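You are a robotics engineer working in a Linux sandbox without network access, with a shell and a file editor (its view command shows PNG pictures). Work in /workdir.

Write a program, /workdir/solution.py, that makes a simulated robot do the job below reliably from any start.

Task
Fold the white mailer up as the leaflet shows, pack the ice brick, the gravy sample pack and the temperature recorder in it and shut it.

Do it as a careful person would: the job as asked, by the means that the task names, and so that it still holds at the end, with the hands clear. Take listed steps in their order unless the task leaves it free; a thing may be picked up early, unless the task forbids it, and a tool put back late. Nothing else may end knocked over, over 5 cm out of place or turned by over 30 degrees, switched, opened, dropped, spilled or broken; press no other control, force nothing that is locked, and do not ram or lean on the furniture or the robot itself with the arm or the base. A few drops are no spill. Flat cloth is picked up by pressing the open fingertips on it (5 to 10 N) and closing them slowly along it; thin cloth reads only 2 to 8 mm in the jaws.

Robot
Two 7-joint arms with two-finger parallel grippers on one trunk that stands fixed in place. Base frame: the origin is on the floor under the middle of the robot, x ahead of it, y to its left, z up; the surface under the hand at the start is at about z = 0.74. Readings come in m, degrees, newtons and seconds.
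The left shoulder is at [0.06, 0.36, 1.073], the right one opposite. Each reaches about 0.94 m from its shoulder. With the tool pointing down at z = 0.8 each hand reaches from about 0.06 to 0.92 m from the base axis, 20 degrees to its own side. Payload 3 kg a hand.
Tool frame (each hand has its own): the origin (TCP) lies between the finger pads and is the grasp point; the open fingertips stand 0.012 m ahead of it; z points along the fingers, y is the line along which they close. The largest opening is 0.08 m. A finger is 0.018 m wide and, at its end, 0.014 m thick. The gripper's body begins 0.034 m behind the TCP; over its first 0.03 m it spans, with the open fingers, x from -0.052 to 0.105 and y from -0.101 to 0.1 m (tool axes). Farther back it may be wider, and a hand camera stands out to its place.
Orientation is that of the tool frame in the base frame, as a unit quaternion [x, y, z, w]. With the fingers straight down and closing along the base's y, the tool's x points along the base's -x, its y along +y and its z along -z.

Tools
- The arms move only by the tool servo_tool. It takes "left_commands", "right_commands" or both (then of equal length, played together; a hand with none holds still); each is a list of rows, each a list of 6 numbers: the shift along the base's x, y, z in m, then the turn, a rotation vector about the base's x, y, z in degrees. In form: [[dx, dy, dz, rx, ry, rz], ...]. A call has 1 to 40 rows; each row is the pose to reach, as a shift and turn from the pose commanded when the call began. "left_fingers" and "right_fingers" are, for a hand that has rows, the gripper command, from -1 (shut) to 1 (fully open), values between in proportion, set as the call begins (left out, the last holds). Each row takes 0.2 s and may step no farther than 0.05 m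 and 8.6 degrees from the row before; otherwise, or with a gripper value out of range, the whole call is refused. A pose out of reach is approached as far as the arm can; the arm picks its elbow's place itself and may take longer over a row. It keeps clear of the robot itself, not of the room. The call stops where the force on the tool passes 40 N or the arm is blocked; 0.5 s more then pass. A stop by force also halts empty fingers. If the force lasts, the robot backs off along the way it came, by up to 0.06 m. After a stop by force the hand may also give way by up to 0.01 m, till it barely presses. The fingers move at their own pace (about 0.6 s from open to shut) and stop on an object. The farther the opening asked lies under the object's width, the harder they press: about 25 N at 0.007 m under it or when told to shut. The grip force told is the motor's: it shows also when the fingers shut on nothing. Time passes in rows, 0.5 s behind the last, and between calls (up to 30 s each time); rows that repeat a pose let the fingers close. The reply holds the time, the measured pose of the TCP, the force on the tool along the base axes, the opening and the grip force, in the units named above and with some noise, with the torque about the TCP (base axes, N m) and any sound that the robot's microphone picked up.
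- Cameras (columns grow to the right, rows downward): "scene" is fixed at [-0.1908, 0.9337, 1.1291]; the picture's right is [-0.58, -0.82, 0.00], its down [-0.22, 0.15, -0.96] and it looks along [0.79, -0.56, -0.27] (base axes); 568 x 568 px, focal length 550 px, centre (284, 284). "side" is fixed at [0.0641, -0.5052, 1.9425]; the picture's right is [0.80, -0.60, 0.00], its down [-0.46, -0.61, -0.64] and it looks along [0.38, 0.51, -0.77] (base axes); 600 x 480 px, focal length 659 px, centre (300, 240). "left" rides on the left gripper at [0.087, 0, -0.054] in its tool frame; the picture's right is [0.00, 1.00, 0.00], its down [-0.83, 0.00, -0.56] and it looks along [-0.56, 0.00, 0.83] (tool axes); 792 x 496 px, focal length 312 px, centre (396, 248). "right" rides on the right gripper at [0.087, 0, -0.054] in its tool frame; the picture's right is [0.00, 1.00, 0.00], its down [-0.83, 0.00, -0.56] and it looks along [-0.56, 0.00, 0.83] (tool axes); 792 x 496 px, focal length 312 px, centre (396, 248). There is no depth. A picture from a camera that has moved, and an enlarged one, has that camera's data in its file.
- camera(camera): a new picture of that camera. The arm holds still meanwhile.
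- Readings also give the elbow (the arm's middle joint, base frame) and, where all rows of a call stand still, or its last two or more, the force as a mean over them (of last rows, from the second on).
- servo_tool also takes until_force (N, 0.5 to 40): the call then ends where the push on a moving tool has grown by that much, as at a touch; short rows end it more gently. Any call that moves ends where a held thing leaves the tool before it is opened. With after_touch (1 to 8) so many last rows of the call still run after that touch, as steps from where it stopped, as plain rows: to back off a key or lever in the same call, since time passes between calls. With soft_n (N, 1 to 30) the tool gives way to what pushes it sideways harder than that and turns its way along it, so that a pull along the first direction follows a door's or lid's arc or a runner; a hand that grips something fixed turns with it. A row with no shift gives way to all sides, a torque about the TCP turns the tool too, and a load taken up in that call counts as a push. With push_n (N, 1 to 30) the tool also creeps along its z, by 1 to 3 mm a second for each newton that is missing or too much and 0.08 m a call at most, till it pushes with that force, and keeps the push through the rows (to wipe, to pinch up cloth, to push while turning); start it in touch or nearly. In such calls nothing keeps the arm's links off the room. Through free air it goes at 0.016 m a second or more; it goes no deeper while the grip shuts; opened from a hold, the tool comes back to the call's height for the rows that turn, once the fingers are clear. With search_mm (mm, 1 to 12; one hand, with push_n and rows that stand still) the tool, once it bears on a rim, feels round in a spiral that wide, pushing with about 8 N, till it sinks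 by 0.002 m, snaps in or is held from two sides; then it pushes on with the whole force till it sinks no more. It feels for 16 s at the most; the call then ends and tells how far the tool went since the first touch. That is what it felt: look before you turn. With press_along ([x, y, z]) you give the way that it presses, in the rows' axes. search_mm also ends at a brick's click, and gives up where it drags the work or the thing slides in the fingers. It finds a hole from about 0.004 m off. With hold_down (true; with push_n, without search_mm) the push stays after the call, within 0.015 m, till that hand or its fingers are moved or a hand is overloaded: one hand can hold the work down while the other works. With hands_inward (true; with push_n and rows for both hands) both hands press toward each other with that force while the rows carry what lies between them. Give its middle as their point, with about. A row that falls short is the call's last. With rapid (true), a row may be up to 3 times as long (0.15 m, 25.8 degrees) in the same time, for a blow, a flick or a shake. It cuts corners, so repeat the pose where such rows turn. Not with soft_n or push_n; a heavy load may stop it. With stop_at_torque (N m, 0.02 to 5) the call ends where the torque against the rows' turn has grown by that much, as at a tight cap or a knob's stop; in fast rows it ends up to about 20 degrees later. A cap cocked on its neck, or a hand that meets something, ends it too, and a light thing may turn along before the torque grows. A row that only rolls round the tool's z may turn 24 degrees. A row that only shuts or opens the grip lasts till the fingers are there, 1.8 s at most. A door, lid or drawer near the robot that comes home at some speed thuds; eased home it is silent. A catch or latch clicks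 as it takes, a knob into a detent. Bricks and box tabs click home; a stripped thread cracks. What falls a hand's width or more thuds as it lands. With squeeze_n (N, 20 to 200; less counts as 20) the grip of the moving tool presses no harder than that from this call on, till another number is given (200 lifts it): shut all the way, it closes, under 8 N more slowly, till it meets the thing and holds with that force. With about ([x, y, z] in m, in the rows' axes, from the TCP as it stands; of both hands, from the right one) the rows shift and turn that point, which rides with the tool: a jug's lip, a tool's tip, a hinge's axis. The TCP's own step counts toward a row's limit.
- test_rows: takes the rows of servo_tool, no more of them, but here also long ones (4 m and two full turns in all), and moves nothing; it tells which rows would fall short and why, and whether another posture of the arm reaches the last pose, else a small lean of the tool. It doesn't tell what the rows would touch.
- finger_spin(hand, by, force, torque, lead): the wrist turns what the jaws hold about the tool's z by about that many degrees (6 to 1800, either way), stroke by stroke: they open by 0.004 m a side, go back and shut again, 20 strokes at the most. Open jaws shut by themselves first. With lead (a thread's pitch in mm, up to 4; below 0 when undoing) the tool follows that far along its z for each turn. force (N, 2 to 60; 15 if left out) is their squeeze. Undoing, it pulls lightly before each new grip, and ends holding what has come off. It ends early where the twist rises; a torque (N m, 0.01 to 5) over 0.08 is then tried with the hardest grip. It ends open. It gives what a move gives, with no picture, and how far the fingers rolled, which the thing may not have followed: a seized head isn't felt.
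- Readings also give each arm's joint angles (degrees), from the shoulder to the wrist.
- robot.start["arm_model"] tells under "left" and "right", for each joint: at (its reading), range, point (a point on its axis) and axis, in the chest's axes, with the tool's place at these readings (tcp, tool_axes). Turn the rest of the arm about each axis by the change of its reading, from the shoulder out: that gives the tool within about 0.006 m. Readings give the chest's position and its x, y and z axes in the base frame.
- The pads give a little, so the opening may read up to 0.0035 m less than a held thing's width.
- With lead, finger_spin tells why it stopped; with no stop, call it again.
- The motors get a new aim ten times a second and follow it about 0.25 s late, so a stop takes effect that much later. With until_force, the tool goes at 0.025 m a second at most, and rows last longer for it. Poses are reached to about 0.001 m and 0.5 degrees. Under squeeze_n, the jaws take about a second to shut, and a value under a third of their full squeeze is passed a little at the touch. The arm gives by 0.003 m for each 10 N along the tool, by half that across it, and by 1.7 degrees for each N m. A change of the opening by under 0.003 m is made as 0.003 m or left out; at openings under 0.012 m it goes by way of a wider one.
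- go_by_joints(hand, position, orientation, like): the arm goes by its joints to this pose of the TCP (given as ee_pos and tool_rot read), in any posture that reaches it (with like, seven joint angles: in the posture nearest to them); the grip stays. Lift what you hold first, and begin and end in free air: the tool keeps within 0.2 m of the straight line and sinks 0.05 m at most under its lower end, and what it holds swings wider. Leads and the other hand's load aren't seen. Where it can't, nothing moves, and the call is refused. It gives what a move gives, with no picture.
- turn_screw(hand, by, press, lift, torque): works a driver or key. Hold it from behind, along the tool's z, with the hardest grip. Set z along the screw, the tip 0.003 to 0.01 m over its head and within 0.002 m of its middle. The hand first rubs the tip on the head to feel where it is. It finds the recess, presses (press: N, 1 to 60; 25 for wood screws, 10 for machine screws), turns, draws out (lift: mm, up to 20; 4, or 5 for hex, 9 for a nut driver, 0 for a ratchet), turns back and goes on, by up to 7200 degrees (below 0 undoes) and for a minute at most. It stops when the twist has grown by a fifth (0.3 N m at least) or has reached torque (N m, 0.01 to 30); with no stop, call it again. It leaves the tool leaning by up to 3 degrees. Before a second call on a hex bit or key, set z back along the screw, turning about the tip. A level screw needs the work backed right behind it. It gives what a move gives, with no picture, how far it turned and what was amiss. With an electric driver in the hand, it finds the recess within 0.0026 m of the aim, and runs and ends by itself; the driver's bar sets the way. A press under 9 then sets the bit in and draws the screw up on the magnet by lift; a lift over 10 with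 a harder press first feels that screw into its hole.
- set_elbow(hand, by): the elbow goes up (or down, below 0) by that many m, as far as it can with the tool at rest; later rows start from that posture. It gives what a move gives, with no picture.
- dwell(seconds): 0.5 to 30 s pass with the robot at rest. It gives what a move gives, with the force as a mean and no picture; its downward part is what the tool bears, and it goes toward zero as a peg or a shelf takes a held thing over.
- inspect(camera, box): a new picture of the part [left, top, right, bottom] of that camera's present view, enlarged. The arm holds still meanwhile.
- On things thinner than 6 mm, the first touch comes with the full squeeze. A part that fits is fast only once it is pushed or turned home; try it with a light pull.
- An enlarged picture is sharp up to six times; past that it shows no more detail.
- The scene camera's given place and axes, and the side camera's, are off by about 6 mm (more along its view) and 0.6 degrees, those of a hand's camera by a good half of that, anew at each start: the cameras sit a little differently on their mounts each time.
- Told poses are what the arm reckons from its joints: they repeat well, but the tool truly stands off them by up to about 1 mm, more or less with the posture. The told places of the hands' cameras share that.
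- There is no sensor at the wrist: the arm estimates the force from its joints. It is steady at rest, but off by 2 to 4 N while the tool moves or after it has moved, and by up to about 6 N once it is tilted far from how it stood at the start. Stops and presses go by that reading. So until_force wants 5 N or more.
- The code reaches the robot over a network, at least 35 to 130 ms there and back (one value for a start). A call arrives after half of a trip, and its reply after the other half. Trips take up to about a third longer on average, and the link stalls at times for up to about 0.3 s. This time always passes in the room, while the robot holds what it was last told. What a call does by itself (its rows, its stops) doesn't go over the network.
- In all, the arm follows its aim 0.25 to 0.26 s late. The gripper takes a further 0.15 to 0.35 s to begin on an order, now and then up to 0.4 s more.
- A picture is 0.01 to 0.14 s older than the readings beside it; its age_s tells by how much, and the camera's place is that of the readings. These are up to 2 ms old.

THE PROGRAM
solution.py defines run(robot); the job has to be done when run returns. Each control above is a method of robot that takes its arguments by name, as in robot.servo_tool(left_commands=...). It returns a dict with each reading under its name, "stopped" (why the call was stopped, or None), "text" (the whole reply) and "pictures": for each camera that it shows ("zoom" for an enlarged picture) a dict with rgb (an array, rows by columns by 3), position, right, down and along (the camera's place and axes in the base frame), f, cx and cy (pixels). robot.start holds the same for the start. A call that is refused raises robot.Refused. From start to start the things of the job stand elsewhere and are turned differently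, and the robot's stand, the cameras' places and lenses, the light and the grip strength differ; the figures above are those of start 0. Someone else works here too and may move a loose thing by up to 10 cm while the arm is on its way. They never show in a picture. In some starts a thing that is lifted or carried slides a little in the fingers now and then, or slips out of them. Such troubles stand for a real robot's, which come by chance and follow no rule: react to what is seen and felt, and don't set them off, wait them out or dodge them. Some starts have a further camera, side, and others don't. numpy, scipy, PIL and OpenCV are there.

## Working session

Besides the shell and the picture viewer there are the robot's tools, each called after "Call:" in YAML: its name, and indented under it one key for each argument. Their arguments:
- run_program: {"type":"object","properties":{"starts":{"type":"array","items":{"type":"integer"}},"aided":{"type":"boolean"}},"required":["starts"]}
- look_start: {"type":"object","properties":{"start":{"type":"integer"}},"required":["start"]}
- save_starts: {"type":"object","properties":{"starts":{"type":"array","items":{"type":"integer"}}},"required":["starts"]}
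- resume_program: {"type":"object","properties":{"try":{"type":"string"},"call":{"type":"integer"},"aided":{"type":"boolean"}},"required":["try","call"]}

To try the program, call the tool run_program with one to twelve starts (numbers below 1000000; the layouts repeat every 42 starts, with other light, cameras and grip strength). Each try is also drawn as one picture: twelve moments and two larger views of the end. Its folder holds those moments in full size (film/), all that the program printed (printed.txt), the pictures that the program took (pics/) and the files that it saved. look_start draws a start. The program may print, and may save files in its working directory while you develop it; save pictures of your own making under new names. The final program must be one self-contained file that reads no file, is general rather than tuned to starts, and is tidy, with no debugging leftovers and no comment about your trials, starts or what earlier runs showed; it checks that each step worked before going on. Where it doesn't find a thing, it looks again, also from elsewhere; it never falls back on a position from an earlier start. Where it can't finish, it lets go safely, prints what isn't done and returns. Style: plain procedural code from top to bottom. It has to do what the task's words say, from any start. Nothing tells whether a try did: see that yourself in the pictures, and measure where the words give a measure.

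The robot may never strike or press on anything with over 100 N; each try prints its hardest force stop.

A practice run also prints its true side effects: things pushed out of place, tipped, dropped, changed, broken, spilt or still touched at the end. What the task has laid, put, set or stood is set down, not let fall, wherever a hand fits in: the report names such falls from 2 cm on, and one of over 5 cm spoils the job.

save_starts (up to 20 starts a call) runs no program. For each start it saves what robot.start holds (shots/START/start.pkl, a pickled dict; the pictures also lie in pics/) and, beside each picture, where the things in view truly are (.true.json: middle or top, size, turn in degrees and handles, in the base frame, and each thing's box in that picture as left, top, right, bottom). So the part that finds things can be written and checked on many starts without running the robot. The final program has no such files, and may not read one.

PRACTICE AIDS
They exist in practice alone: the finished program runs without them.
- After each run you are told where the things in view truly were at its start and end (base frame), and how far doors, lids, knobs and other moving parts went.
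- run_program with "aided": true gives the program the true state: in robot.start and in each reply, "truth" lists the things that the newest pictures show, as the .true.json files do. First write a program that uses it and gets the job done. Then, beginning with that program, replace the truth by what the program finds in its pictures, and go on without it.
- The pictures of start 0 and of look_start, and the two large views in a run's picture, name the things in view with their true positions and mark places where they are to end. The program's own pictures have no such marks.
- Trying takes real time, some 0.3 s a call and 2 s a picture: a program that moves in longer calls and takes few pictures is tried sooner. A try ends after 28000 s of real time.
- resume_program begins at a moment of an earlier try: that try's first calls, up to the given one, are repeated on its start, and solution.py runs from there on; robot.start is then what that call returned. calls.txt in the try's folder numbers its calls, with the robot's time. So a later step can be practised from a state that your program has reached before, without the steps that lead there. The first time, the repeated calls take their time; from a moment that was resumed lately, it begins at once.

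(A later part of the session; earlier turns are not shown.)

Call:
run_program:
  starts: [32,33,34,35,36,37,38,39,40,41]

```text
start 32: the program ran to its end; ended at 1311 s after 515 calls; force stops 0; side effects: none; picture: runs/093_start32/film.png
truly, at the start (base frame, m): white mailer middle [0.421, 0.066, 0.741], turned -86.0 degrees; ice brick middle [0.334, -0.261, 0.748], turned -159.0 degrees; white mailer inside top [0.425, 0.067, 0.743], turned -86.0 degrees; gravy sample pack middle [0.54, -0.317, 0.748], turned -41.0 degrees; temperature recorder middle [0.573, -0.131, 0.748], turned 43.0 degrees; white mailer right inner wall middle [0.434, -0.141, 0.741], turned to 0.0 degrees (shut 90.0, open 0.0); white mailer right wall top middle [0.432, -0.104, 0.741], turned to 0.0 degrees (shut 90.0, open 0.0); white mailer front wall middle [0.328, 0.06, 0.741], turned to 0.0 degrees (shut 90.0, open 0.0); white mailer back wall middle [0.514, 0.073, 0.741], turned to -0.0 degrees (shut 90.0, open 0.0); white mailer right outer wall middle [0.43, -0.066, 0.741], turned to -0.0 degrees (shut 90.0, open 0.0); white mailer right front ear middle [0.337, -0.061, 0.741], turned to -0.0 degrees (shut 90.0, open 0.0); white mailer left outer wall middle [0.412, 0.199, 0.741], turned to -0.0 degrees (shut 90.0, open 0.0); white mailer right back ear middle [0.521, -0.049, 0.741], turned to 0.0 degrees (shut 90.0, open 0.0); white mailer left front ear middle [0.321, 0.182, 0.741], turned to -0.0 degrees (shut 90.0, open 0.0); white mailer left back ear middle [0.505, 0.194, 0.741], turned to 0.0 degrees (shut 90.0, open 0.0); white mailer left wall top middle [0.41, 0.237, 0.741], turned to 0.0 degrees (shut 90.0, open 0.0)
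truly, at the end (base frame, m): white mailer middle [0.45, 0.082, 0.741], turned -89.0 degrees; ice brick middle [0.452, 0.112, 0.751], turned -180.0 degrees; white mailer inside top [0.454, 0.083, 0.743], turned -89.0 degrees; gravy sample pack middle [0.451, 0.055, 0.751], turned 0.0 degrees; temperature recorder middle [0.452, 0.082, 0.768], turned 0.0 degrees; white mailer left wall top middle [0.449, 0.178, 0.811], turned to 89.1 degrees (shut 90.0, open 0.0); white mailer left outer wall middle [0.449, 0.181, 0.776], turned to 89.6 degrees (shut 90.0, open 0.0); white mailer left back ear middle [0.481, 0.178, 0.774], turned to 89.5 degrees (shut 90.0, open 0.0); white mailer left lid wing middle [0.45, 0.168, 0.783], turned to 93.4 degrees (shut 90.0, open 0.0); white mailer left inner wall middle [0.449, 0.174, 0.777], turned to 90.4 degrees (shut 90.0, open 0.0); white mailer left front ear middle [0.416, 0.177, 0.775], turned to 89.5 degrees (shut 90.0, open 0.0); leaflet middle [0.796, 0.467, 0.873], turned -83.0 degrees; white mailer lid middle [0.45, 0.082, 0.808], turned to 91.3 degrees (shut 90.0, open 0.0); white mailer back wall middle [0.508, 0.083, 0.776], turned to 91.0 degrees (shut 90.0, open 0.0); white mailer front wall middle [0.39, 0.082, 0.776], turned to 89.4 degrees (shut 90.0, open 0.0); white mailer tuck flap middle [0.393, 0.082, 0.775], turned to 88.3 degrees (shut 90.0, open 0.0)
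truly, parts that move: white mailer right inner wall turns from 90 (shut) to 0 (open) degrees: 0 at the start, 0 to 108.9 on the way, 91.8 at the end; white mailer right wall top turns from 90 (shut) to 0 (open) degrees: 0 at the start, 0 to 99.4 on the way, 87.6 at the end; white mailer front wall turns from 90 (shut) to 0 (open) degrees: 0 at the start, 0 to 108.6 on the way, 89.4 at the end; white mailer back wall turns from 90 (shut) to 0 (open) degrees: -0 at the start, -0 to 157.6 on the way, 91 at the end; white mailer right outer wall turns from 90 (shut) to 0 (open) degrees: -0 at the start, -3.2 to 90.4 on the way, 89.6 at the end; white mailer right front ear turns from 90 (shut) to 0 (open) degrees: -0 at the start, -0 to 144.5 on the way, 89.5 at the end; white mailer left outer wall turns from 90 (shut) to 0 (open) degrees: -0 at the start, -0.8 to 90.4 on the way, 89.6 at the end; white mailer right back ear turns from 90 (shut) to 0 (open) degrees: 0 at the start, -63.4 to 133.3 on the way, 89.5 at the end
Setback: the right hand cannot get there
The mailer is folded, packed and shut.

start 33: the program ran to its end; ended at 1335 s after 499 calls; force stops 0; side effects: none; picture: runs/093_start33/film.png
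truly, at the start (base frame, m): white mailer middle [0.451, 0.331, 0.741], turned -55.0 degrees; ice brick middle [0.393, -0.129, 0.748], turned -148.0 degrees; white mailer inside top [0.454, 0.333, 0.743], turned -55.0 degrees; gravy sample pack middle [0.484, -0.015, 0.748], turned 139.0 degrees; temperature recorder middle [0.585, 0.042, 0.748], turned -110.0 degrees; white mailer back wall middle [0.528, 0.384, 0.741], turned to -0.0 degrees (shut 90.0, open 0.0); white mailer left back ear middle [0.457, 0.483, 0.741], turned to 0.0 degrees (shut 90.0, open 0.0); white mailer left outer wall middle [0.375, 0.439, 0.741], turned to -0.0 degrees (shut 90.0, open 0.0); white mailer lid middle [0.603, 0.437, 0.741], turned to -0.0 degrees (shut 90.0, open 0.0); white mailer left wall top middle [0.353, 0.47, 0.741], turned to 0.0 degrees (shut 90.0, open 0.0); white mailer left lid wing middle [0.538, 0.53, 0.741], turned to 0.0 degrees (shut 90.0, open 0.0); white mailer front wall middle [0.375, 0.277, 0.741], turned to 0.0 degrees (shut 90.0, open 0.0); white mailer left front ear middle [0.306, 0.377, 0.741], turned to -0.0 degrees (shut 90.0, open 0.0); white mailer right back ear middle [0.596, 0.284, 0.741], turned to 0.0 degrees (shut 90.0, open 0.0); white mailer left inner wall middle [0.331, 0.501, 0.741], turned to 0.0 degrees (shut 90.0, open 0.0); white mailer right outer wall middle [0.527, 0.222, 0.741], turned to -0.0 degrees (shut 90.0, open 0.0)
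truly, at the end (base frame, m): white mailer middle [0.545, 0.08, 0.741], turned -90.0 degrees; ice brick middle [0.547, 0.109, 0.751], turned -180.0 degrees; white mailer inside top [0.549, 0.08, 0.743], turned -90.0 degrees; gravy sample pack middle [0.548, 0.053, 0.751], turned 180.0 degrees; temperature recorder middle [0.549, 0.08, 0.768], turned -179.0 degrees; white mailer left wall top middle [0.545, 0.176, 0.811], turned to 89.1 degrees (shut 90.0, open 0.0); white mailer left front ear middle [0.512, 0.175, 0.775], turned to 89.5 degrees (shut 90.0, open 0.0); white mailer left outer wall middle [0.545, 0.179, 0.776], turned to 89.6 degrees (shut 90.0, open 0.0); white mailer left inner wall middle [0.545, 0.172, 0.777], turned to 90.3 degrees (shut 90.0, open 0.0); white mailer left lid wing middle [0.546, 0.166, 0.783], turned to 93.0 degrees (shut 90.0, open 0.0); white mailer left back ear middle [0.577, 0.176, 0.774], turned to 89.5 degrees (shut 90.0, open 0.0); white mailer lid middle [0.546, 0.08, 0.808], turned to 91.3 degrees (shut 90.0, open 0.0); white mailer front wall middle [0.486, 0.08, 0.776], turned to 89.4 degrees (shut 90.0, open 0.0); white mailer tuck flap middle [0.489, 0.08, 0.775], turned to 88.3 degrees (shut 90.0, open 0.0); white mailer back wall middle [0.604, 0.081, 0.776], turned to 91.0 degrees (shut 90.0, open 0.0)
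truly, parts that move: white mailer back wall turns from 90 (shut) to 0 (open) degrees: -0 at the start, -0 to 154.3 on the way, 91 at the end; white mailer left back ear turns from 90 (shut) to 0 (open) degrees: 0 at the start, -52.3 to 138.6 on the way, 89.5 at the end; white mailer left outer wall turns from 90 (shut) to 0 (open) degrees: -0 at the start, -0.8 to 90.4 on the way, 89.6 at the end; white mailer lid turns from 90 (shut) to 0 (open) degrees: -0 at the start, -1 to 91.3 on the way, 91.3 at the end; white mailer left wall top turns from 90 (shut) to 0 (open) degrees: 0 at the start, -0.5 to 99.7 on the way, 89.1 at the end; white mailer left lid wing turns from 90 (shut) to 0 (open) degrees: 0 at the start, 0 to 156.3 on the way, 93 at the end; white mailer front wall turns from 90 (shut) to 0 (open) degrees: 0 at the start, 0 to 107.7 on the way, 89.4 at the end; white mailer left front ear turns from 90 (shut) to 0 (open) degrees: -0 at the start, -0 to 147.8 on the way, 89.5 at the end
Setback: stopped in row 5 (right hand): the held thing left the tool; the commanded pose is now the measured one
Setback: stopped in row 3 (right hand): the held thing left the tool; the commanded pose is now the measured one
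The mailer is folded, packed and shut.

start 34: the program ran to its end; ended at 384 s after 201 calls; force stops 0; side effects: none; picture: runs/093_start34/film.png
truly, at the start (base frame, m): white mailer middle [0.421, 0.292, 0.741], turned -124.0 degrees; ice brick middle [0.374, -0.104, 0.748], turned 42.0 degrees; white mailer inside top [0.424, 0.29, 0.743], turned -124.0 degrees; gravy sample pack middle [0.61, -0.159, 0.748], turned -28.0 degrees; temperature recorder middle [0.491, -0.001, 0.748], turned 82.0 degrees; white mailer right lid wing middle [0.513, 0.095, 0.741], turned to 0.0 degrees (shut 90.0, open 0.0); white mailer back wall middle [0.499, 0.24, 0.741], turned to -0.0 degrees (shut 90.0, open 0.0); white mailer right back ear middle [0.431, 0.14, 0.741], turned to 0.0 degrees (shut 90.0, open 0.0); white mailer left back ear middle [0.565, 0.342, 0.741], turned to 0.0 degrees (shut 90.0, open 0.0); white mailer left outer wall middle [0.495, 0.403, 0.741], turned to -0.0 degrees (shut 90.0, open 0.0); white mailer lid middle [0.575, 0.189, 0.741], turned to -0.0 degrees (shut 90.0, open 0.0); white mailer left wall top middle [0.516, 0.434, 0.741], turned to 0.0 degrees (shut 90.0, open 0.0); white mailer front wall middle [0.343, 0.344, 0.741], turned to 0.0 degrees (shut 90.0, open 0.0); white mailer left lid wing middle [0.638, 0.283, 0.741], turned to 0.0 degrees (shut 90.0, open 0.0); white mailer right inner wall middle [0.306, 0.119, 0.741], turned to 0.0 degrees (shut 90.0, open 0.0); white mailer left front ear middle [0.412, 0.444, 0.741], turned to -0.0 degrees (shut 90.0, open 0.0)
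truly, at the end (base frame, m): white mailer middle [0.406, 0.244, 0.741], turned -115.0 degrees; ice brick middle [0.54, -0.25, 0.748], turned 0.0 degrees; white mailer inside top [0.409, 0.242, 0.743], turned -115.0 degrees; gravy sample pack middle [0.388, -0.25, 0.748], turned 0.0 degrees; temperature recorder middle [0.688, -0.25, 0.748], turned 0.0 degrees; white mailer left wall top middle [0.478, 0.399, 0.742], turned to -0.0 degrees (shut 90.0, open 0.0); white mailer left inner wall middle [0.493, 0.432, 0.742], turned to -0.0 degrees (shut 90.0, open 0.0); white mailer left outer wall middle [0.462, 0.364, 0.742], turned to 0.0 degrees (shut 90.0, open 0.0); white mailer left front ear middle [0.373, 0.392, 0.742], turned to 0.0 degrees (shut 90.0, open 0.0); white mailer left back ear middle [0.541, 0.315, 0.742], turned to 0.0 degrees (shut 90.0, open 0.0); white mailer front wall middle [0.321, 0.283, 0.742], turned to 0.1 degrees (shut 90.0, open 0.0); white mailer left lid wing middle [0.622, 0.268, 0.742], turned to 0.0 degrees (shut 90.0, open 0.0); white mailer back wall middle [0.491, 0.204, 0.742], turned to 0.0 degrees (shut 90.0, open 0.0); white mailer lid middle [0.574, 0.165, 0.742], turned to -0.0 degrees (shut 90.0, open 0.0); leaflet middle [0.819, 0.567, 0.873], turned -76.0 degrees; white mailer right front ear middle [0.271, 0.172, 0.742], turned to 0.0 degrees (shut 90.0, open 0.0)
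truly, parts that move: white mailer right lid wing turns from 90 (shut) to 0 (open) degrees: 0 at the start, 0 to 0 on the way, 0 at the end; white mailer back wall turns from 90 (shut) to 0 (open) degrees: -0 at the start, -0 to -0 on the way, 0 at the end; white mailer right back ear turns from 90 (shut) to 0 (open) degrees: 0 at the start, 0 to 0 on the way, 0 at the end; white mailer left back ear turns from 90 (shut) to 0 (open) degrees: 0 at the start, 0 to 0 on the way, 0 at the end; white mailer left outer wall turns from 90 (shut) to 0 (open) degrees: -0 at the start, -0 to -0 on the way, 0 at the end; white mailer lid turns from 90 (shut) to 0 (open) degrees: -0 at the start, -0 to -0 on the way, -0 at the end; white mailer left wall top turns from 90 (shut) to 0 (open) degrees: 0 at the start, 0 to 0 on the way, -0 at the end; white mailer front wall turns from 90 (shut) to 0 (open) degrees: 0 at the start, 0 to 0.1 on the way, 0.1 at the end
Setback: the right hand cannot get there
Setback: the right hand cannot get there
Setback: the left hand cannot get there
Setback: the right hand cannot get there
Setback: the right hand cannot get there
Stopped: five attempts failed. Not done: the front wall, the back crease, the back wall, the right ears, the left ears, the left outer wall, the right outer wall, the right inner wall, the left inner wall, standing the tray for packing, packing the ice brick, packing the gravy sample pack, packing the temperature recorder, settling the contents, the tuck flap, the right wing, the left wing, shutting the lid.

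start 35: the program ran to its end; ended at 1281 s after 505 calls; force stops 0; side effects: none; picture: runs/093_start35/film.png
truly, at the start (base frame, m): white mailer middle [0.555, 0.256, 0.741], turned -121.0 degrees; ice brick middle [0.413, -0.253, 0.748], turned -57.0 degrees; white mailer inside top [0.559, 0.254, 0.743], turned -121.0 degrees; gravy sample pack middle [0.442, -0.025, 0.748], turned -171.0 degrees; temperature recorder middle [0.552, -0.072, 0.748], turned 96.0 degrees; white mailer front wall middle [0.475, 0.304, 0.741], turned to 0.0 degrees (shut 90.0, open 0.0); white mailer right front ear middle [0.414, 0.199, 0.741], turned to -0.0 degrees (shut 90.0, open 0.0); white mailer left front ear middle [0.538, 0.408, 0.741], turned to -0.0 degrees (shut 90.0, open 0.0); white mailer right outer wall middle [0.487, 0.142, 0.741], turned to -0.0 degrees (shut 90.0, open 0.0); white mailer right wall top middle [0.468, 0.11, 0.741], turned to 0.0 degrees (shut 90.0, open 0.0); white mailer left outer wall middle [0.623, 0.371, 0.741], turned to -0.0 degrees (shut 90.0, open 0.0); white mailer back wall middle [0.636, 0.209, 0.741], turned to -0.0 degrees (shut 90.0, open 0.0); white mailer right inner wall middle [0.449, 0.078, 0.741], turned to 0.0 degrees (shut 90.0, open 0.0); white mailer right lid wing middle [0.657, 0.065, 0.741], turned to 0.0 degrees (shut 90.0, open 0.0); white mailer right back ear middle [0.573, 0.105, 0.741], turned to 0.0 degrees (shut 90.0, open 0.0); white mailer left wall top middle [0.643, 0.403, 0.741], turned to 0.0 degrees (shut 90.0, open 0.0)
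truly, at the end (base frame, m): white mailer middle [0.489, 0.082, 0.741], turned -91.0 degrees; ice brick middle [0.491, 0.108, 0.751], turned 0.0 degrees; white mailer inside top [0.493, 0.082, 0.743], turned -91.0 degrees; gravy sample pack middle [0.492, 0.054, 0.751], turned 179.0 degrees; temperature recorder middle [0.492, 0.083, 0.768], turned -1.0 degrees; white mailer left wall top middle [0.491, 0.177, 0.811], turned to 88.8 degrees (shut 90.0, open 0.0); white mailer left outer wall middle [0.491, 0.18, 0.776], turned to 89.6 degrees (shut 90.0, open 0.0); white mailer left front ear middle [0.458, 0.178, 0.775], turned to 89.5 degrees (shut 90.0, open 0.0); white mailer left inner wall middle [0.491, 0.173, 0.777], turned to 90.6 degrees (shut 90.0, open 0.0); white mailer left lid wing middle [0.492, 0.167, 0.783], turned to 93.7 degrees (shut 90.0, open 0.0); white mailer left back ear middle [0.523, 0.176, 0.774], turned to 89.5 degrees (shut 90.0, open 0.0); white mailer lid middle [0.489, 0.082, 0.808], turned to 91.3 degrees (shut 90.0, open 0.0); leaflet middle [0.802, 0.58, 0.873], turned -83.0 degrees; white mailer front wall middle [0.429, 0.083, 0.776], turned to 89.4 degrees (shut 90.0, open 0.0); white mailer tuck flap middle [0.432, 0.083, 0.775], turned to 88.3 degrees (shut 90.0, open 0.0); white mailer back wall middle [0.547, 0.081, 0.776], turned to 91.0 degrees (shut 90.0, open 0.0)
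truly, parts that move: white mailer front wall turns from 90 (shut) to 0 (open) degrees: 0 at the start, 0 to 107.7 on the way, 89.4 at the end; white mailer right front ear turns from 90 (shut) to 0 (open) degrees: -0 at the start, -0 to 144.2 on the way, 89.5 at the end; white mailer left front ear turns from 90 (shut) to 0 (open) degrees: -0 at the start, -0 to 146.4 on the way, 89.5 at the end; white mailer right outer wall turns from 90 (shut) to 0 (open) degrees: -0 at the start, -3.7 to 90.4 on the way, 89.6 at the end; white mailer right wall top turns from 90 (shut) to 0 (open) degrees: 0 at the start, 0 to 99.4 on the way, 88.9 at the end; white mailer left outer wall turns from 90 (shut) to 0 (open) degrees: -0 at the start, -0.8 to 90.4 on the way, 89.6 at the end; white mailer back wall turns from 90 (shut) to 0 (open) degrees: -0 at the start, -0 to 154.9 on the way, 91 at the end; white mailer right inner wall turns from 90 (shut) to 0 (open) degrees: 0 at the start, 0 to 105.3 on the way, 90.5 at the end
Setback: the temperature recorder is not in the fingers
Setback: stopped in row 3 (right hand): the held thing left the tool; the commanded pose is now the measured one
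Setback: stopped in row 12 (right hand): the held thing left the tool; the commanded pose is now the measured one
The mailer is folded, packed and shut.

start 36: the program ran to its end; ended at 1196 s after 455 calls; force stops 0; side effects: none; picture: runs/093_start36/film.png
truly, at the start (base frame, m): white mailer middle [0.583, 0.207, 0.741], turned -74.0 degrees; ice brick middle [0.731, -0.084, 0.748], turned 48.0 degrees; white mailer inside top [0.587, 0.208, 0.743], turned -74.0 degrees; gravy sample pack middle [0.557, -0.137, 0.748], turned -90.0 degrees; temperature recorder middle [0.651, -0.227, 0.748], turned -58.0 degrees; white mailer left outer wall middle [0.546, 0.334, 0.741], turned to -0.0 degrees (shut 90.0, open 0.0); white mailer left wall top middle [0.535, 0.37, 0.741], turned to 0.0 degrees (shut 90.0, open 0.0); white mailer left back ear middle [0.637, 0.349, 0.741], turned to 0.0 degrees (shut 90.0, open 0.0); white mailer left inner wall middle [0.524, 0.406, 0.741], turned to 0.0 degrees (shut 90.0, open 0.0); white mailer left front ear middle [0.46, 0.297, 0.741], turned to -0.0 degrees (shut 90.0, open 0.0); white mailer back wall middle [0.673, 0.233, 0.741], turned to -0.0 degrees (shut 90.0, open 0.0); white mailer front wall middle [0.494, 0.18, 0.741], turned to 0.0 degrees (shut 90.0, open 0.0); white mailer left lid wing middle [0.729, 0.367, 0.741], turned to 0.0 degrees (shut 90.0, open 0.0); white mailer lid middle [0.761, 0.259, 0.741], turned to -0.0 degrees (shut 90.0, open 0.0); white mailer right outer wall middle [0.621, 0.079, 0.741], turned to -0.0 degrees (shut 90.0, open 0.0); white mailer right back ear middle [0.706, 0.116, 0.741], turned to 0.0 degrees (shut 90.0, open 0.0)
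truly, at the end (base frame, m): white mailer middle [0.554, 0.084, 0.741], turned -91.0 degrees; ice brick middle [0.557, 0.11, 0.751], turned 0.0 degrees; white mailer inside top [0.558, 0.084, 0.743], turned -91.0 degrees; gravy sample pack middle [0.556, 0.056, 0.751], turned 178.0 degrees; temperature recorder middle [0.557, 0.083, 0.768], turned -1.0 degrees; white mailer left wall top middle [0.556, 0.179, 0.811], turned to 87.5 degrees (shut 90.0, open 0.0); white mailer left front ear middle [0.523, 0.18, 0.775], turned to 89.5 degrees (shut 90.0, open 0.0); white mailer left outer wall middle [0.556, 0.182, 0.776], turned to 89.6 degrees (shut 90.0, open 0.0); white mailer left inner wall middle [0.556, 0.175, 0.777], turned to 91.9 degrees (shut 90.0, open 0.0); white mailer left lid wing middle [0.557, 0.169, 0.783], turned to 93.0 degrees (shut 90.0, open 0.0); white mailer left back ear middle [0.588, 0.178, 0.774], turned to 89.5 degrees (shut 90.0, open 0.0); white mailer lid middle [0.554, 0.084, 0.808], turned to 91.3 degrees (shut 90.0, open 0.0); white mailer front wall middle [0.495, 0.085, 0.776], turned to 89.4 degrees (shut 90.0, open 0.0); white mailer tuck flap middle [0.498, 0.085, 0.775], turned to 88.3 degrees (shut 90.0, open 0.0)
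truly, parts that move: white mailer left outer wall turns from 90 (shut) to 0 (open) degrees: -0 at the start, -0.4 to 90.4 on the way, 89.6 at the end; white mailer left wall top turns from 90 (shut) to 0 (open) degrees: 0 at the start, -0.5 to 99.7 on the way, 87.5 at the end; white mailer left back ear turns from 90 (shut) to 0 (open) degrees: 0 at the start, -53.9 to 137.5 on the way, 89.5 at the end; white mailer left inner wall turns from 90 (shut) to 0 (open) degrees: 0 at the start, 0 to 110.4 on the way, 91.9 at the end; white mailer left front ear turns from 90 (shut) to 0 (open) degrees: -0 at the start, -0 to 147.2 on the way, 89.5 at the end; white mailer back wall turns from 90 (shut) to 0 (open) degrees: -0 at the start, -0 to 154.7 on the way, 91 at the end; white mailer front wall turns from 90 (shut) to 0 (open) degrees: 0 at the start, 0 to 106.8 on the way, 89.4 at the end; white mailer left lid wing turns from 90 (shut) to 0 (open) degrees: 0 at the start, 0 to 156.5 on the way, 93 at the end
The mailer is folded, packed and shut.

start 37: the program ran to its end; ended at 1176 s after 434 calls; force stops 0; side effects: none; picture: runs/093_start37/film.png
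truly, at the start (base frame, m): white mailer middle [0.542, -0.035, 0.741], turned 5.0 degrees; ice brick middle [0.421, -0.3, 0.748], turned -110.0 degrees; white mailer inside top [0.542, -0.031, 0.743], turned 5.0 degrees; gravy sample pack middle [0.565, -0.318, 0.748], turned 141.0 degrees; temperature recorder middle [0.668, -0.231, 0.748], turned 173.0 degrees; white mailer back wall middle [0.534, 0.058, 0.741], turned to -0.0 degrees (shut 90.0, open 0.0); white mailer lid middle [0.526, 0.149, 0.741], turned to -0.0 degrees (shut 90.0, open 0.0); white mailer left back ear middle [0.413, 0.046, 0.741], turned to 0.0 degrees (shut 90.0, open 0.0); white mailer left lid wing middle [0.413, 0.14, 0.741], turned to 0.0 degrees (shut 90.0, open 0.0); white mailer right back ear middle [0.655, 0.067, 0.741], turned to 0.0 degrees (shut 90.0, open 0.0); white mailer right lid wing middle [0.638, 0.16, 0.741], turned to 0.0 degrees (shut 90.0, open 0.0); white mailer tuck flap middle [0.518, 0.237, 0.741], turned to -0.0 degrees (shut 90.0, open 0.0); white mailer left outer wall middle [0.41, -0.047, 0.741], turned to -0.0 degrees (shut 90.0, open 0.0); white mailer right outer wall middle [0.675, -0.024, 0.741], turned to -0.0 degrees (shut 90.0, open 0.0); white mailer left wall top middle [0.372, -0.05, 0.741], turned to -0.0 degrees (shut 90.0, open 0.0); white mailer front wall middle [0.55, -0.128, 0.741], turned to 0.0 degrees (shut 90.0, open 0.0)
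truly, at the end (base frame, m): white mailer middle [0.544, 0.079, 0.741], turned -90.0 degrees; ice brick middle [0.547, 0.107, 0.751], turned -180.0 degrees; white mailer inside top [0.548, 0.08, 0.743], turned -90.0 degrees; gravy sample pack middle [0.547, 0.051, 0.751], turned -180.0 degrees; temperature recorder middle [0.547, 0.08, 0.768], turned -180.0 degrees; white mailer left wall top middle [0.544, 0.175, 0.811], turned to 89.1 degrees (shut 90.0, open 0.0); white mailer left front ear middle [0.511, 0.175, 0.775], turned to 89.5 degrees (shut 90.0, open 0.0); white mailer left outer wall middle [0.544, 0.178, 0.776], turned to 89.6 degrees (shut 90.0, open 0.0); white mailer left inner wall middle [0.544, 0.171, 0.777], turned to 90.4 degrees (shut 90.0, open 0.0); white mailer left lid wing middle [0.546, 0.165, 0.783], turned to 93.9 degrees (shut 90.0, open 0.0); white mailer left back ear middle [0.576, 0.175, 0.774], turned to 89.5 degrees (shut 90.0, open 0.0); white mailer lid middle [0.545, 0.079, 0.808], turned to 91.4 degrees (shut 90.0, open 0.0); white mailer front wall middle [0.485, 0.079, 0.776], turned to 89.4 degrees (shut 90.0, open 0.0); white mailer tuck flap middle [0.488, 0.079, 0.775], turned to 88.3 degrees (shut 90.0, open 0.0)
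truly, parts that move: white mailer back wall turns from 90 (shut) to 0 (open) degrees: -0 at the start, -0 to 154.8 on the way, 90.9 at the end; white mailer lid turns from 90 (shut) to 0 (open) degrees: -0 at the start, -0.9 to 91.4 on the way, 91.4 at the end; white mailer left back ear turns from 90 (shut) to 0 (open) degrees: 0 at the start, -54.2 to 139.8 on the way, 89.5 at the end; white mailer left lid wing turns from 90 (shut) to 0 (open) degrees: 0 at the start, 0 to 158.1 on the way, 93.9 at the end; white mailer right back ear turns from 90 (shut) to 0 (open) degrees: 0 at the start, -54.2 to 136.4 on the way, 89.5 at the end; white mailer right lid wing turns from 90 (shut) to 0 (open) degrees: 0 at the start, -2 to 156.7 on the way, 93.3 at the end; white mailer tuck flap turns from 90 (shut) to 0 (open) degrees: -0 at the start, -0.1 to 112.1 on the way, 88.3 at the end; white mailer left outer wall turns from 90 (shut) to 0 (open) degrees: -0 at the start, -0.8 to 90.4 on the way, 89.6 at the end
The mailer is folded, packed and shut.

start 38: the program ran to its end; ended at 1244 s after 487 calls; force stops 0; side effects: none; picture: runs/093_start38/film.png
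truly, at the start (base frame, m): white mailer middle [0.555, 0.127, 0.741], turned -124.0 degrees; ice brick middle [0.527, -0.305, 0.748], turned 66.0 degrees; white mailer inside top [0.559, 0.125, 0.743], turned -124.0 degrees; gravy sample pack middle [0.485, -0.174, 0.748], turned 41.0 degrees; temperature recorder middle [0.676, -0.276, 0.748], turned 126.0 degrees; white mailer front wall middle [0.478, 0.179, 0.741], turned to 0.0 degrees (shut 90.0, open 0.0); white mailer right front ear middle [0.411, 0.078, 0.741], turned to -0.0 degrees (shut 90.0, open 0.0); white mailer left front ear middle [0.547, 0.279, 0.741], turned to -0.0 degrees (shut 90.0, open 0.0); white mailer right outer wall middle [0.481, 0.017, 0.741], turned to -0.0 degrees (shut 90.0, open 0.0); white mailer left outer wall middle [0.63, 0.238, 0.741], turned to -0.0 degrees (shut 90.0, open 0.0); white mailer back wall middle [0.633, 0.075, 0.741], turned to -0.0 degrees (shut 90.0, open 0.0); white mailer right wall top middle [0.46, -0.015, 0.741], turned to 0.0 degrees (shut 90.0, open 0.0); white mailer left wall top middle [0.651, 0.269, 0.741], turned to 0.0 degrees (shut 90.0, open 0.0); white mailer right back ear middle [0.564, -0.025, 0.741], turned to 0.0 degrees (shut 90.0, open 0.0); white mailer left back ear middle [0.7, 0.177, 0.741], turned to 0.0 degrees (shut 90.0, open 0.0); white mailer right inner wall middle [0.439, -0.045, 0.741], turned to 0.0 degrees (shut 90.0, open 0.0)
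truly, at the end (base frame, m): white mailer middle [0.55, 0.082, 0.741], turned -92.0 degrees; ice brick middle [0.554, 0.109, 0.751], turned 0.0 degrees; white mailer inside top [0.554, 0.082, 0.743], turned -92.0 degrees; gravy sample pack middle [0.55, 0.055, 0.751], turned -2.0 degrees; temperature recorder middle [0.553, 0.083, 0.768], turned 178.0 degrees; white mailer left wall top middle [0.554, 0.178, 0.811], turned to 88.9 degrees (shut 90.0, open 0.0); white mailer left front ear middle [0.521, 0.179, 0.775], turned to 89.5 degrees (shut 90.0, open 0.0); white mailer left outer wall middle [0.554, 0.181, 0.776], turned to 89.6 degrees (shut 90.0, open 0.0); white mailer left lid wing middle [0.555, 0.17, 0.782], turned to 89.2 degrees (shut 90.0, open 0.0); white mailer left inner wall middle [0.553, 0.174, 0.777], turned to 90.5 degrees (shut 90.0, open 0.0); white mailer left back ear middle [0.586, 0.176, 0.774], turned to 89.5 degrees (shut 90.0, open 0.0); white mailer lid middle [0.551, 0.082, 0.808], turned to 91.3 degrees (shut 90.0, open 0.0); white mailer front wall middle [0.491, 0.084, 0.776], turned to 89.4 degrees (shut 90.0, open 0.0); white mailer tuck flap middle [0.494, 0.084, 0.775], turned to 88.3 degrees (shut 90.0, open 0.0)
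truly, parts that move: white mailer front wall turns from 90 (shut) to 0 (open) degrees: 0 at the start, 0 to 108.4 on the way, 89.4 at the end; white mailer right front ear turns from 90 (shut) to 0 (open) degrees: -0 at the start, -0 to 145.7 on the way, 89.5 at the end; white mailer left front ear turns from 90 (shut) to 0 (open) degrees: -0 at the start, -0 to 147.3 on the way, 89.5 at the end; white mailer right outer wall turns from 90 (shut) to 0 (open) degrees: -0 at the start, -2.2 to 90.4 on the way, 89.6 at the end; white mailer left outer wall turns from 90 (shut) to 0 (open) degrees: -0 at the start, -0.6 to 90.4 on the way, 89.6 at the end; white mailer back wall turns from 90 (shut) to 0 (open) degrees: -0 at the start, -0 to 155.6 on the way, 91 at the end; white mailer right wall top turns from 90 (shut) to 0 (open) degrees: 0 at the start, -0.1 to 99.4 on the way, 87.5 at the end; white mailer left wall top turns from 90 (shut) to 0 (open) degrees: 0 at the start, -0.4 to 99.6 on the way, 88.9 at the end
Setback: the temperature recorder is not in the fingers
Setback: stopped in row 6 (right hand): the held thing left the tool; the commanded pose is now the measured one
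The mailer is folded, packed and shut.

start 39: the program ran to its end; ended at 1948 s after 826 calls; force stops 1, the hardest at 40 N; side effects: none; picture: runs/093_start39/film.png
truly, at the start (base frame, m): white mailer middle [0.516, 0.233, 0.741], turned -108.0 degrees; ice brick middle [0.507, -0.088, 0.748], turned -108.0 degrees; white mailer inside top [0.519, 0.232, 0.743], turned -108.0 degrees; gravy sample pack middle [0.474, -0.211, 0.748], turned 1.0 degrees; temperature recorder middle [0.689, -0.345, 0.748], turned -162.0 degrees; white mailer front wall middle [0.427, 0.262, 0.741], turned to 0.0 degrees (shut 90.0, open 0.0); white mailer right outer wall middle [0.474, 0.107, 0.741], turned to -0.0 degrees (shut 90.0, open 0.0); white mailer right front ear middle [0.39, 0.147, 0.741], turned to -0.0 degrees (shut 90.0, open 0.0); white mailer back wall middle [0.605, 0.204, 0.741], turned to -0.0 degrees (shut 90.0, open 0.0); white mailer right wall top middle [0.462, 0.071, 0.741], turned to 0.0 degrees (shut 90.0, open 0.0); white mailer left outer wall middle [0.558, 0.359, 0.741], turned to -0.0 degrees (shut 90.0, open 0.0); white mailer left front ear middle [0.466, 0.377, 0.741], turned to -0.0 degrees (shut 90.0, open 0.0); white mailer right back ear middle [0.565, 0.089, 0.741], turned to 0.0 degrees (shut 90.0, open 0.0); white mailer right inner wall middle [0.45, 0.036, 0.741], turned to 0.0 degrees (shut 90.0, open 0.0); white mailer left back ear middle [0.641, 0.319, 0.741], turned to 0.0 degrees (shut 90.0, open 0.0); white mailer left wall top middle [0.569, 0.395, 0.741], turned to 0.0 degrees (shut 90.0, open 0.0)
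truly, at the end (base frame, m): white mailer middle [0.55, 0.079, 0.741], turned -90.0 degrees; ice brick middle [0.551, 0.108, 0.751], turned -180.0 degrees; white mailer inside top [0.554, 0.079, 0.743], turned -90.0 degrees; gravy sample pack middle [0.551, 0.051, 0.751], turned -1.0 degrees; temperature recorder middle [0.553, 0.081, 0.768], turned -180.0 degrees; white mailer left wall top middle [0.55, 0.175, 0.811], turned to 87.9 degrees (shut 90.0, open 0.0); white mailer left front ear middle [0.517, 0.175, 0.775], turned to 89.5 degrees (shut 90.0, open 0.0); white mailer left outer wall middle [0.55, 0.178, 0.776], turned to 89.6 degrees (shut 90.0, open 0.0); white mailer left inner wall middle [0.55, 0.171, 0.777], turned to 91.5 degrees (shut 90.0, open 0.0); white mailer left lid wing middle [0.551, 0.165, 0.782], turned to 92.5 degrees (shut 90.0, open 0.0); white mailer left back ear middle [0.582, 0.174, 0.774], turned to 89.5 degrees (shut 90.0, open 0.0); white mailer lid middle [0.55, 0.079, 0.808], turned to 91.3 degrees (shut 90.0, open 0.0); white mailer front wall middle [0.49, 0.08, 0.776], turned to 89.4 degrees (shut 90.0, open 0.0); white mailer tuck flap middle [0.493, 0.08, 0.775], turned to 88.3 degrees (shut 90.0, open 0.0)
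truly, parts that move: white mailer front wall turns from 90 (shut) to 0 (open) degrees: 0 at the start, 0 to 109.3 on the way, 89.4 at the end; white mailer right outer wall turns from 90 (shut) to 0 (open) degrees: -0 at the start, -3.2 to 90.4 on the way, 89.6 at the end; white mailer right front ear turns from 90 (shut) to 0 (open) degrees: -0 at the start, -0 to 144.3 on the way, 89.5 at the end; white mailer back wall turns from 90 (shut) to 0 (open) degrees: -0 at the start, -0 to 155.9 on the way, 91 at the end; white mailer right wall top turns from 90 (shut) to 0 (open) degrees: 0 at the start, -0.1 to 99.5 on the way, 85 at the end; white mailer left outer wall turns from 90 (shut) to 0 (open) degrees: -0 at the start, -0.8 to 90.4 on the way, 89.6 at the end; white mailer left front ear turns from 90 (shut) to 0 (open) degrees: -0 at the start, -0.4 to 145.6 on the way, 89.5 at the end; white mailer right back ear turns from 90 (shut) to 0 (open) degrees: 0 at the start, -57.6 to 133.4 on the way, 89.5 at the end
Setback: the ice brick is not in the fingers
Setback: stopped in row 3 (right hand): the force on the tool passed its limit at 40 N (the readings are from after the stop); the commanded pose is now the measured one
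Setback: the left hand cannot get there
Setback: stopped in row 9 (right hand): the held thing left the tool; the commanded pose is now the measured one
Setback: stopped in row 10 (right hand): the held thing left the tool; the commanded pose is now the measured one
Setback: the fingers met something over the temperature recorder
Setback: the fingers met something over the temperature recorder
Setback: stopped in row 3 (right hand): the held thing left the tool; the commanded pose is now the measured one
The mailer is folded, packed and shut.

start 40: the program ran to its end; ended at 1184 s after 456 calls; force stops 0; side effects: none; picture: runs/093_start40/film.png
truly, at the start (base frame, m): white mailer middle [0.672, 0.083, 0.741], turned 29.0 degrees; ice brick middle [0.585, -0.21, 0.748], turned 116.0 degrees; white mailer inside top [0.67, 0.086, 0.743], turned 29.0 degrees; gravy sample pack middle [0.728, -0.198, 0.748], turned -45.0 degrees; temperature recorder middle [0.484, -0.155, 0.748], turned 81.0 degrees; white mailer back wall middle [0.627, 0.165, 0.741], turned to -0.0 degrees (shut 90.0, open 0.0); white mailer right back ear middle [0.734, 0.222, 0.741], turned to 0.0 degrees (shut 90.0, open 0.0); white mailer right outer wall middle [0.789, 0.148, 0.741], turned to -0.0 degrees (shut 90.0, open 0.0); white mailer lid middle [0.582, 0.245, 0.741], turned to -0.0 degrees (shut 90.0, open 0.0); white mailer right wall top middle [0.822, 0.166, 0.741], turned to 0.0 degrees (shut 90.0, open 0.0); white mailer right lid wing middle [0.681, 0.3, 0.741], turned to 0.0 degrees (shut 90.0, open 0.0); white mailer front wall middle [0.718, 0.001, 0.741], turned to 0.0 degrees (shut 90.0, open 0.0); white mailer left back ear middle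 [0.521, 0.105, 0.741], turned to 0.0 degrees (shut 90.0, open 0.0); white mailer right front ear middle [0.823, 0.061, 0.741], turned to -0.0 degrees (shut 90.0, open 0.0); white mailer right inner wall middle [0.854, 0.184, 0.741], turned to 0.0 degrees (shut 90.0, open 0.0); white mailer left outer wall middle [0.556, 0.018, 0.741], turned to -0.0 degrees (shut 90.0, open 0.0)
truly, at the end (base frame, m): white mailer middle [0.554, 0.081, 0.741], turned -91.0 degrees; ice brick middle [0.557, 0.109, 0.751], turned 0.0 degrees; white mailer inside top [0.558, 0.081, 0.743], turned -91.0 degrees; gravy sample pack middle [0.557, 0.051, 0.751], turned -1.0 degrees; temperature recorder middle [0.557, 0.08, 0.768], turned -1.0 degrees; white mailer left wall top middle [0.555, 0.176, 0.811], turned to 89.3 degrees (shut 90.0, open 0.0); white mailer left front ear middle [0.522, 0.176, 0.775], turned to 89.5 degrees (shut 90.0, open 0.0); white mailer left outer wall middle [0.555, 0.179, 0.776], turned to 89.6 degrees (shut 90.0, open 0.0); white mailer left lid wing middle [0.556, 0.166, 0.783], turned to 92.9 degrees (shut 90.0, open 0.0); white mailer left inner wall middle [0.555, 0.172, 0.777], turned to 90.1 degrees (shut 90.0, open 0.0); white mailer left back ear middle [0.587, 0.175, 0.774], turned to 89.5 degrees (shut 90.0, open 0.0); white mailer lid middle [0.555, 0.081, 0.808], turned to 91.3 degrees (shut 90.0, open 0.0); white mailer front wall middle [0.495, 0.081, 0.776], turned to 89.4 degrees (shut 90.0, open 0.0); white mailer tuck flap middle [0.498, 0.081, 0.775], turned to 88.3 degrees (shut 90.0, open 0.0)
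truly, parts that move: white mailer back wall turns from 90 (shut) to 0 (open) degrees: -0 at the start, -0 to 155.7 on the way, 91 at the end; white mailer right back ear turns from 90 (shut) to 0 (open) degrees: 0 at the start, -57.1 to 131.6 on the way, 89.5 at the end; white mailer right outer wall turns from 90 (shut) to 0 (open) degrees: -0 at the start, -3.4 to 90.4 on the way, 89.6 at the end; white mailer lid turns from 90 (shut) to 0 (open) degrees: -0 at the start, -1.3 to 91.3 on the way, 91.3 at the end; white mailer right wall top turns from 90 (shut) to 0 (open) degrees: 0 at the start, 0 to 99.4 on the way, 89 at the end; white mailer right lid wing turns from 90 (shut) to 0 (open) degrees: 0 at the start, -1.6 to 156.1 on the way, 92.9 at the end; white mailer front wall turns from 90 (shut) to 0 (open) degrees: 0 at the start, 0 to 108.5 on the way, 89.4 at the end; white mailer left back ear turns from 90 (shut) to 0 (open) degrees: 0 at the start, -57.1 to 138.4 on the way, 89.5 at the end
The mailer is folded, packed and shut.

start 41: the program ran to its end; ended at 418 s after 229 calls; force stops 0; side effects: none; picture: runs/093_start41/film.png
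truly, at the start (base frame, m): white mailer middle [0.39, 0.385, 0.741], turned -118.0 degrees; ice brick middle [0.313, 0.036, 0.748], turned -93.0 degrees; white mailer inside top [0.393, 0.383, 0.743], turned -118.0 degrees; gravy sample pack middle [0.531, -0.164, 0.748], turned 160.0 degrees; temperature recorder middle [0.512, 0.088, 0.748], turned 41.0 degrees; white mailer right lid wing middle [0.502, 0.199, 0.741], turned to 0.0 degrees (shut 90.0, open 0.0); white mailer front wall middle [0.307, 0.428, 0.741], turned to 0.0 degrees (shut 90.0, open 0.0); white mailer back wall middle [0.473, 0.341, 0.741], turned to -0.0 degrees (shut 90.0, open 0.0); white mailer right outer wall middle [0.328, 0.267, 0.741], turned to -0.0 degrees (shut 90.0, open 0.0); white mailer right back ear middle [0.415, 0.235, 0.741], turned to 0.0 degrees (shut 90.0, open 0.0); white mailer right front ear middle [0.252, 0.32, 0.741], turned to -0.0 degrees (shut 90.0, open 0.0); white mailer right wall top middle [0.311, 0.233, 0.741], turned to 0.0 degrees (shut 90.0, open 0.0); white mailer left outer wall middle [0.451, 0.503, 0.741], turned to -0.0 degrees (shut 90.0, open 0.0); white mailer tuck flap middle [0.632, 0.258, 0.741], turned to -0.0 degrees (shut 90.0, open 0.0); white mailer left front ear middle [0.364, 0.535, 0.741], turned to -0.0 degrees (shut 90.0, open 0.0); white mailer left back ear middle [0.528, 0.45, 0.741], turned to 0.0 degrees (shut 90.0, open 0.0)
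truly, at the end (base frame, m): white mailer middle [0.383, 0.287, 0.741], turned -100.0 degrees; ice brick middle [0.534, -0.25, 0.748], turned -180.0 degrees; white mailer inside top [0.387, 0.287, 0.743], turned -100.0 degrees; gravy sample pack middle [0.387, -0.25, 0.748], turned 180.0 degrees; temperature recorder middle [0.686, -0.25, 0.748], turned 0.0 degrees; white mailer left back ear middle [0.495, 0.391, 0.742], turned to 0.0 degrees (shut 90.0, open 0.0); white mailer left outer wall middle [0.406, 0.418, 0.742], turned to 0.0 degrees (shut 90.0, open 0.0); white mailer left wall top middle [0.412, 0.456, 0.742], turned to -0.0 degrees (shut 90.0, open 0.0); white mailer left inner wall middle [0.419, 0.492, 0.742], turned to -0.0 degrees (shut 90.0, open 0.0); white mailer left lid wing middle [0.585, 0.367, 0.742], turned to 0.0 degrees (shut 90.0, open 0.0); white mailer back wall middle [0.476, 0.271, 0.742], turned to 0.0 degrees (shut 90.0, open 0.0); white mailer left front ear middle [0.313, 0.422, 0.742], turned to 0.0 degrees (shut 90.0, open 0.0); white mailer lid middle [0.566, 0.256, 0.742], turned to -0.0 degrees (shut 90.0, open 0.0); white mailer front wall middle [0.291, 0.303, 0.742], turned to 0.2 degrees (shut 90.0, open 0.0); white mailer tuck flap middle [0.653, 0.241, 0.742], turned to 0.0 degrees (shut 90.0, open 0.0); white mailer right back ear middle [0.454, 0.152, 0.742], turned to 0.0 degrees (shut 90.0, open 0.0)
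truly, parts that move: white mailer right lid wing turns from 90 (shut) to 0 (open) degrees: 0 at the start, 0 to 0 on the way, 0 at the end; white mailer front wall turns from 90 (shut) to 0 (open) degrees: 0 at the start, 0 to 0.2 on the way, 0.2 at the end; white mailer back wall turns from 90 (shut) to 0 (open) degrees: -0 at the start, -0 to -0 on the way, 0 at the end; white mailer right outer wall turns from 90 (shut) to 0 (open) degrees: -0 at the start, -0 to 0.2 on the way, 0 at the end; white mailer right back ear turns from 90 (shut) to 0 (open) degrees: 0 at the start, 0 to 0 on the way, 0 at the end; white mailer right front ear turns from 90 (shut) to 0 (open) degrees: -0 at the start, -0 to -0 on the way, -0 at the end; white mailer right wall top turns from 90 (shut) to 0 (open) degrees: 0 at the start, 0 to 0 on the way, -0 at the end; white mailer left outer wall turns from 90 (shut) to 0 (open) degrees: -0 at the start, -0 to -0 on the way, 0 at the end
Setback: the right hand cannot get there
Setback: the right hand cannot get there
Setback: the left hand cannot get there
Setback: the right hand cannot get there
Setback: the right hand cannot get there
Stopped: five attempts failed. Not done: the front wall, the back crease, the back wall, the right ears, the left ears, the left outer wall, the right outer wall, the right inner wall, the left inner wall, standing the tray for packing, packing the ice brick, packing the gravy sample pack, packing the temperature recorder, settling the contents, the tuck flap, the right wing, the left wing, shutting the lid.
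```

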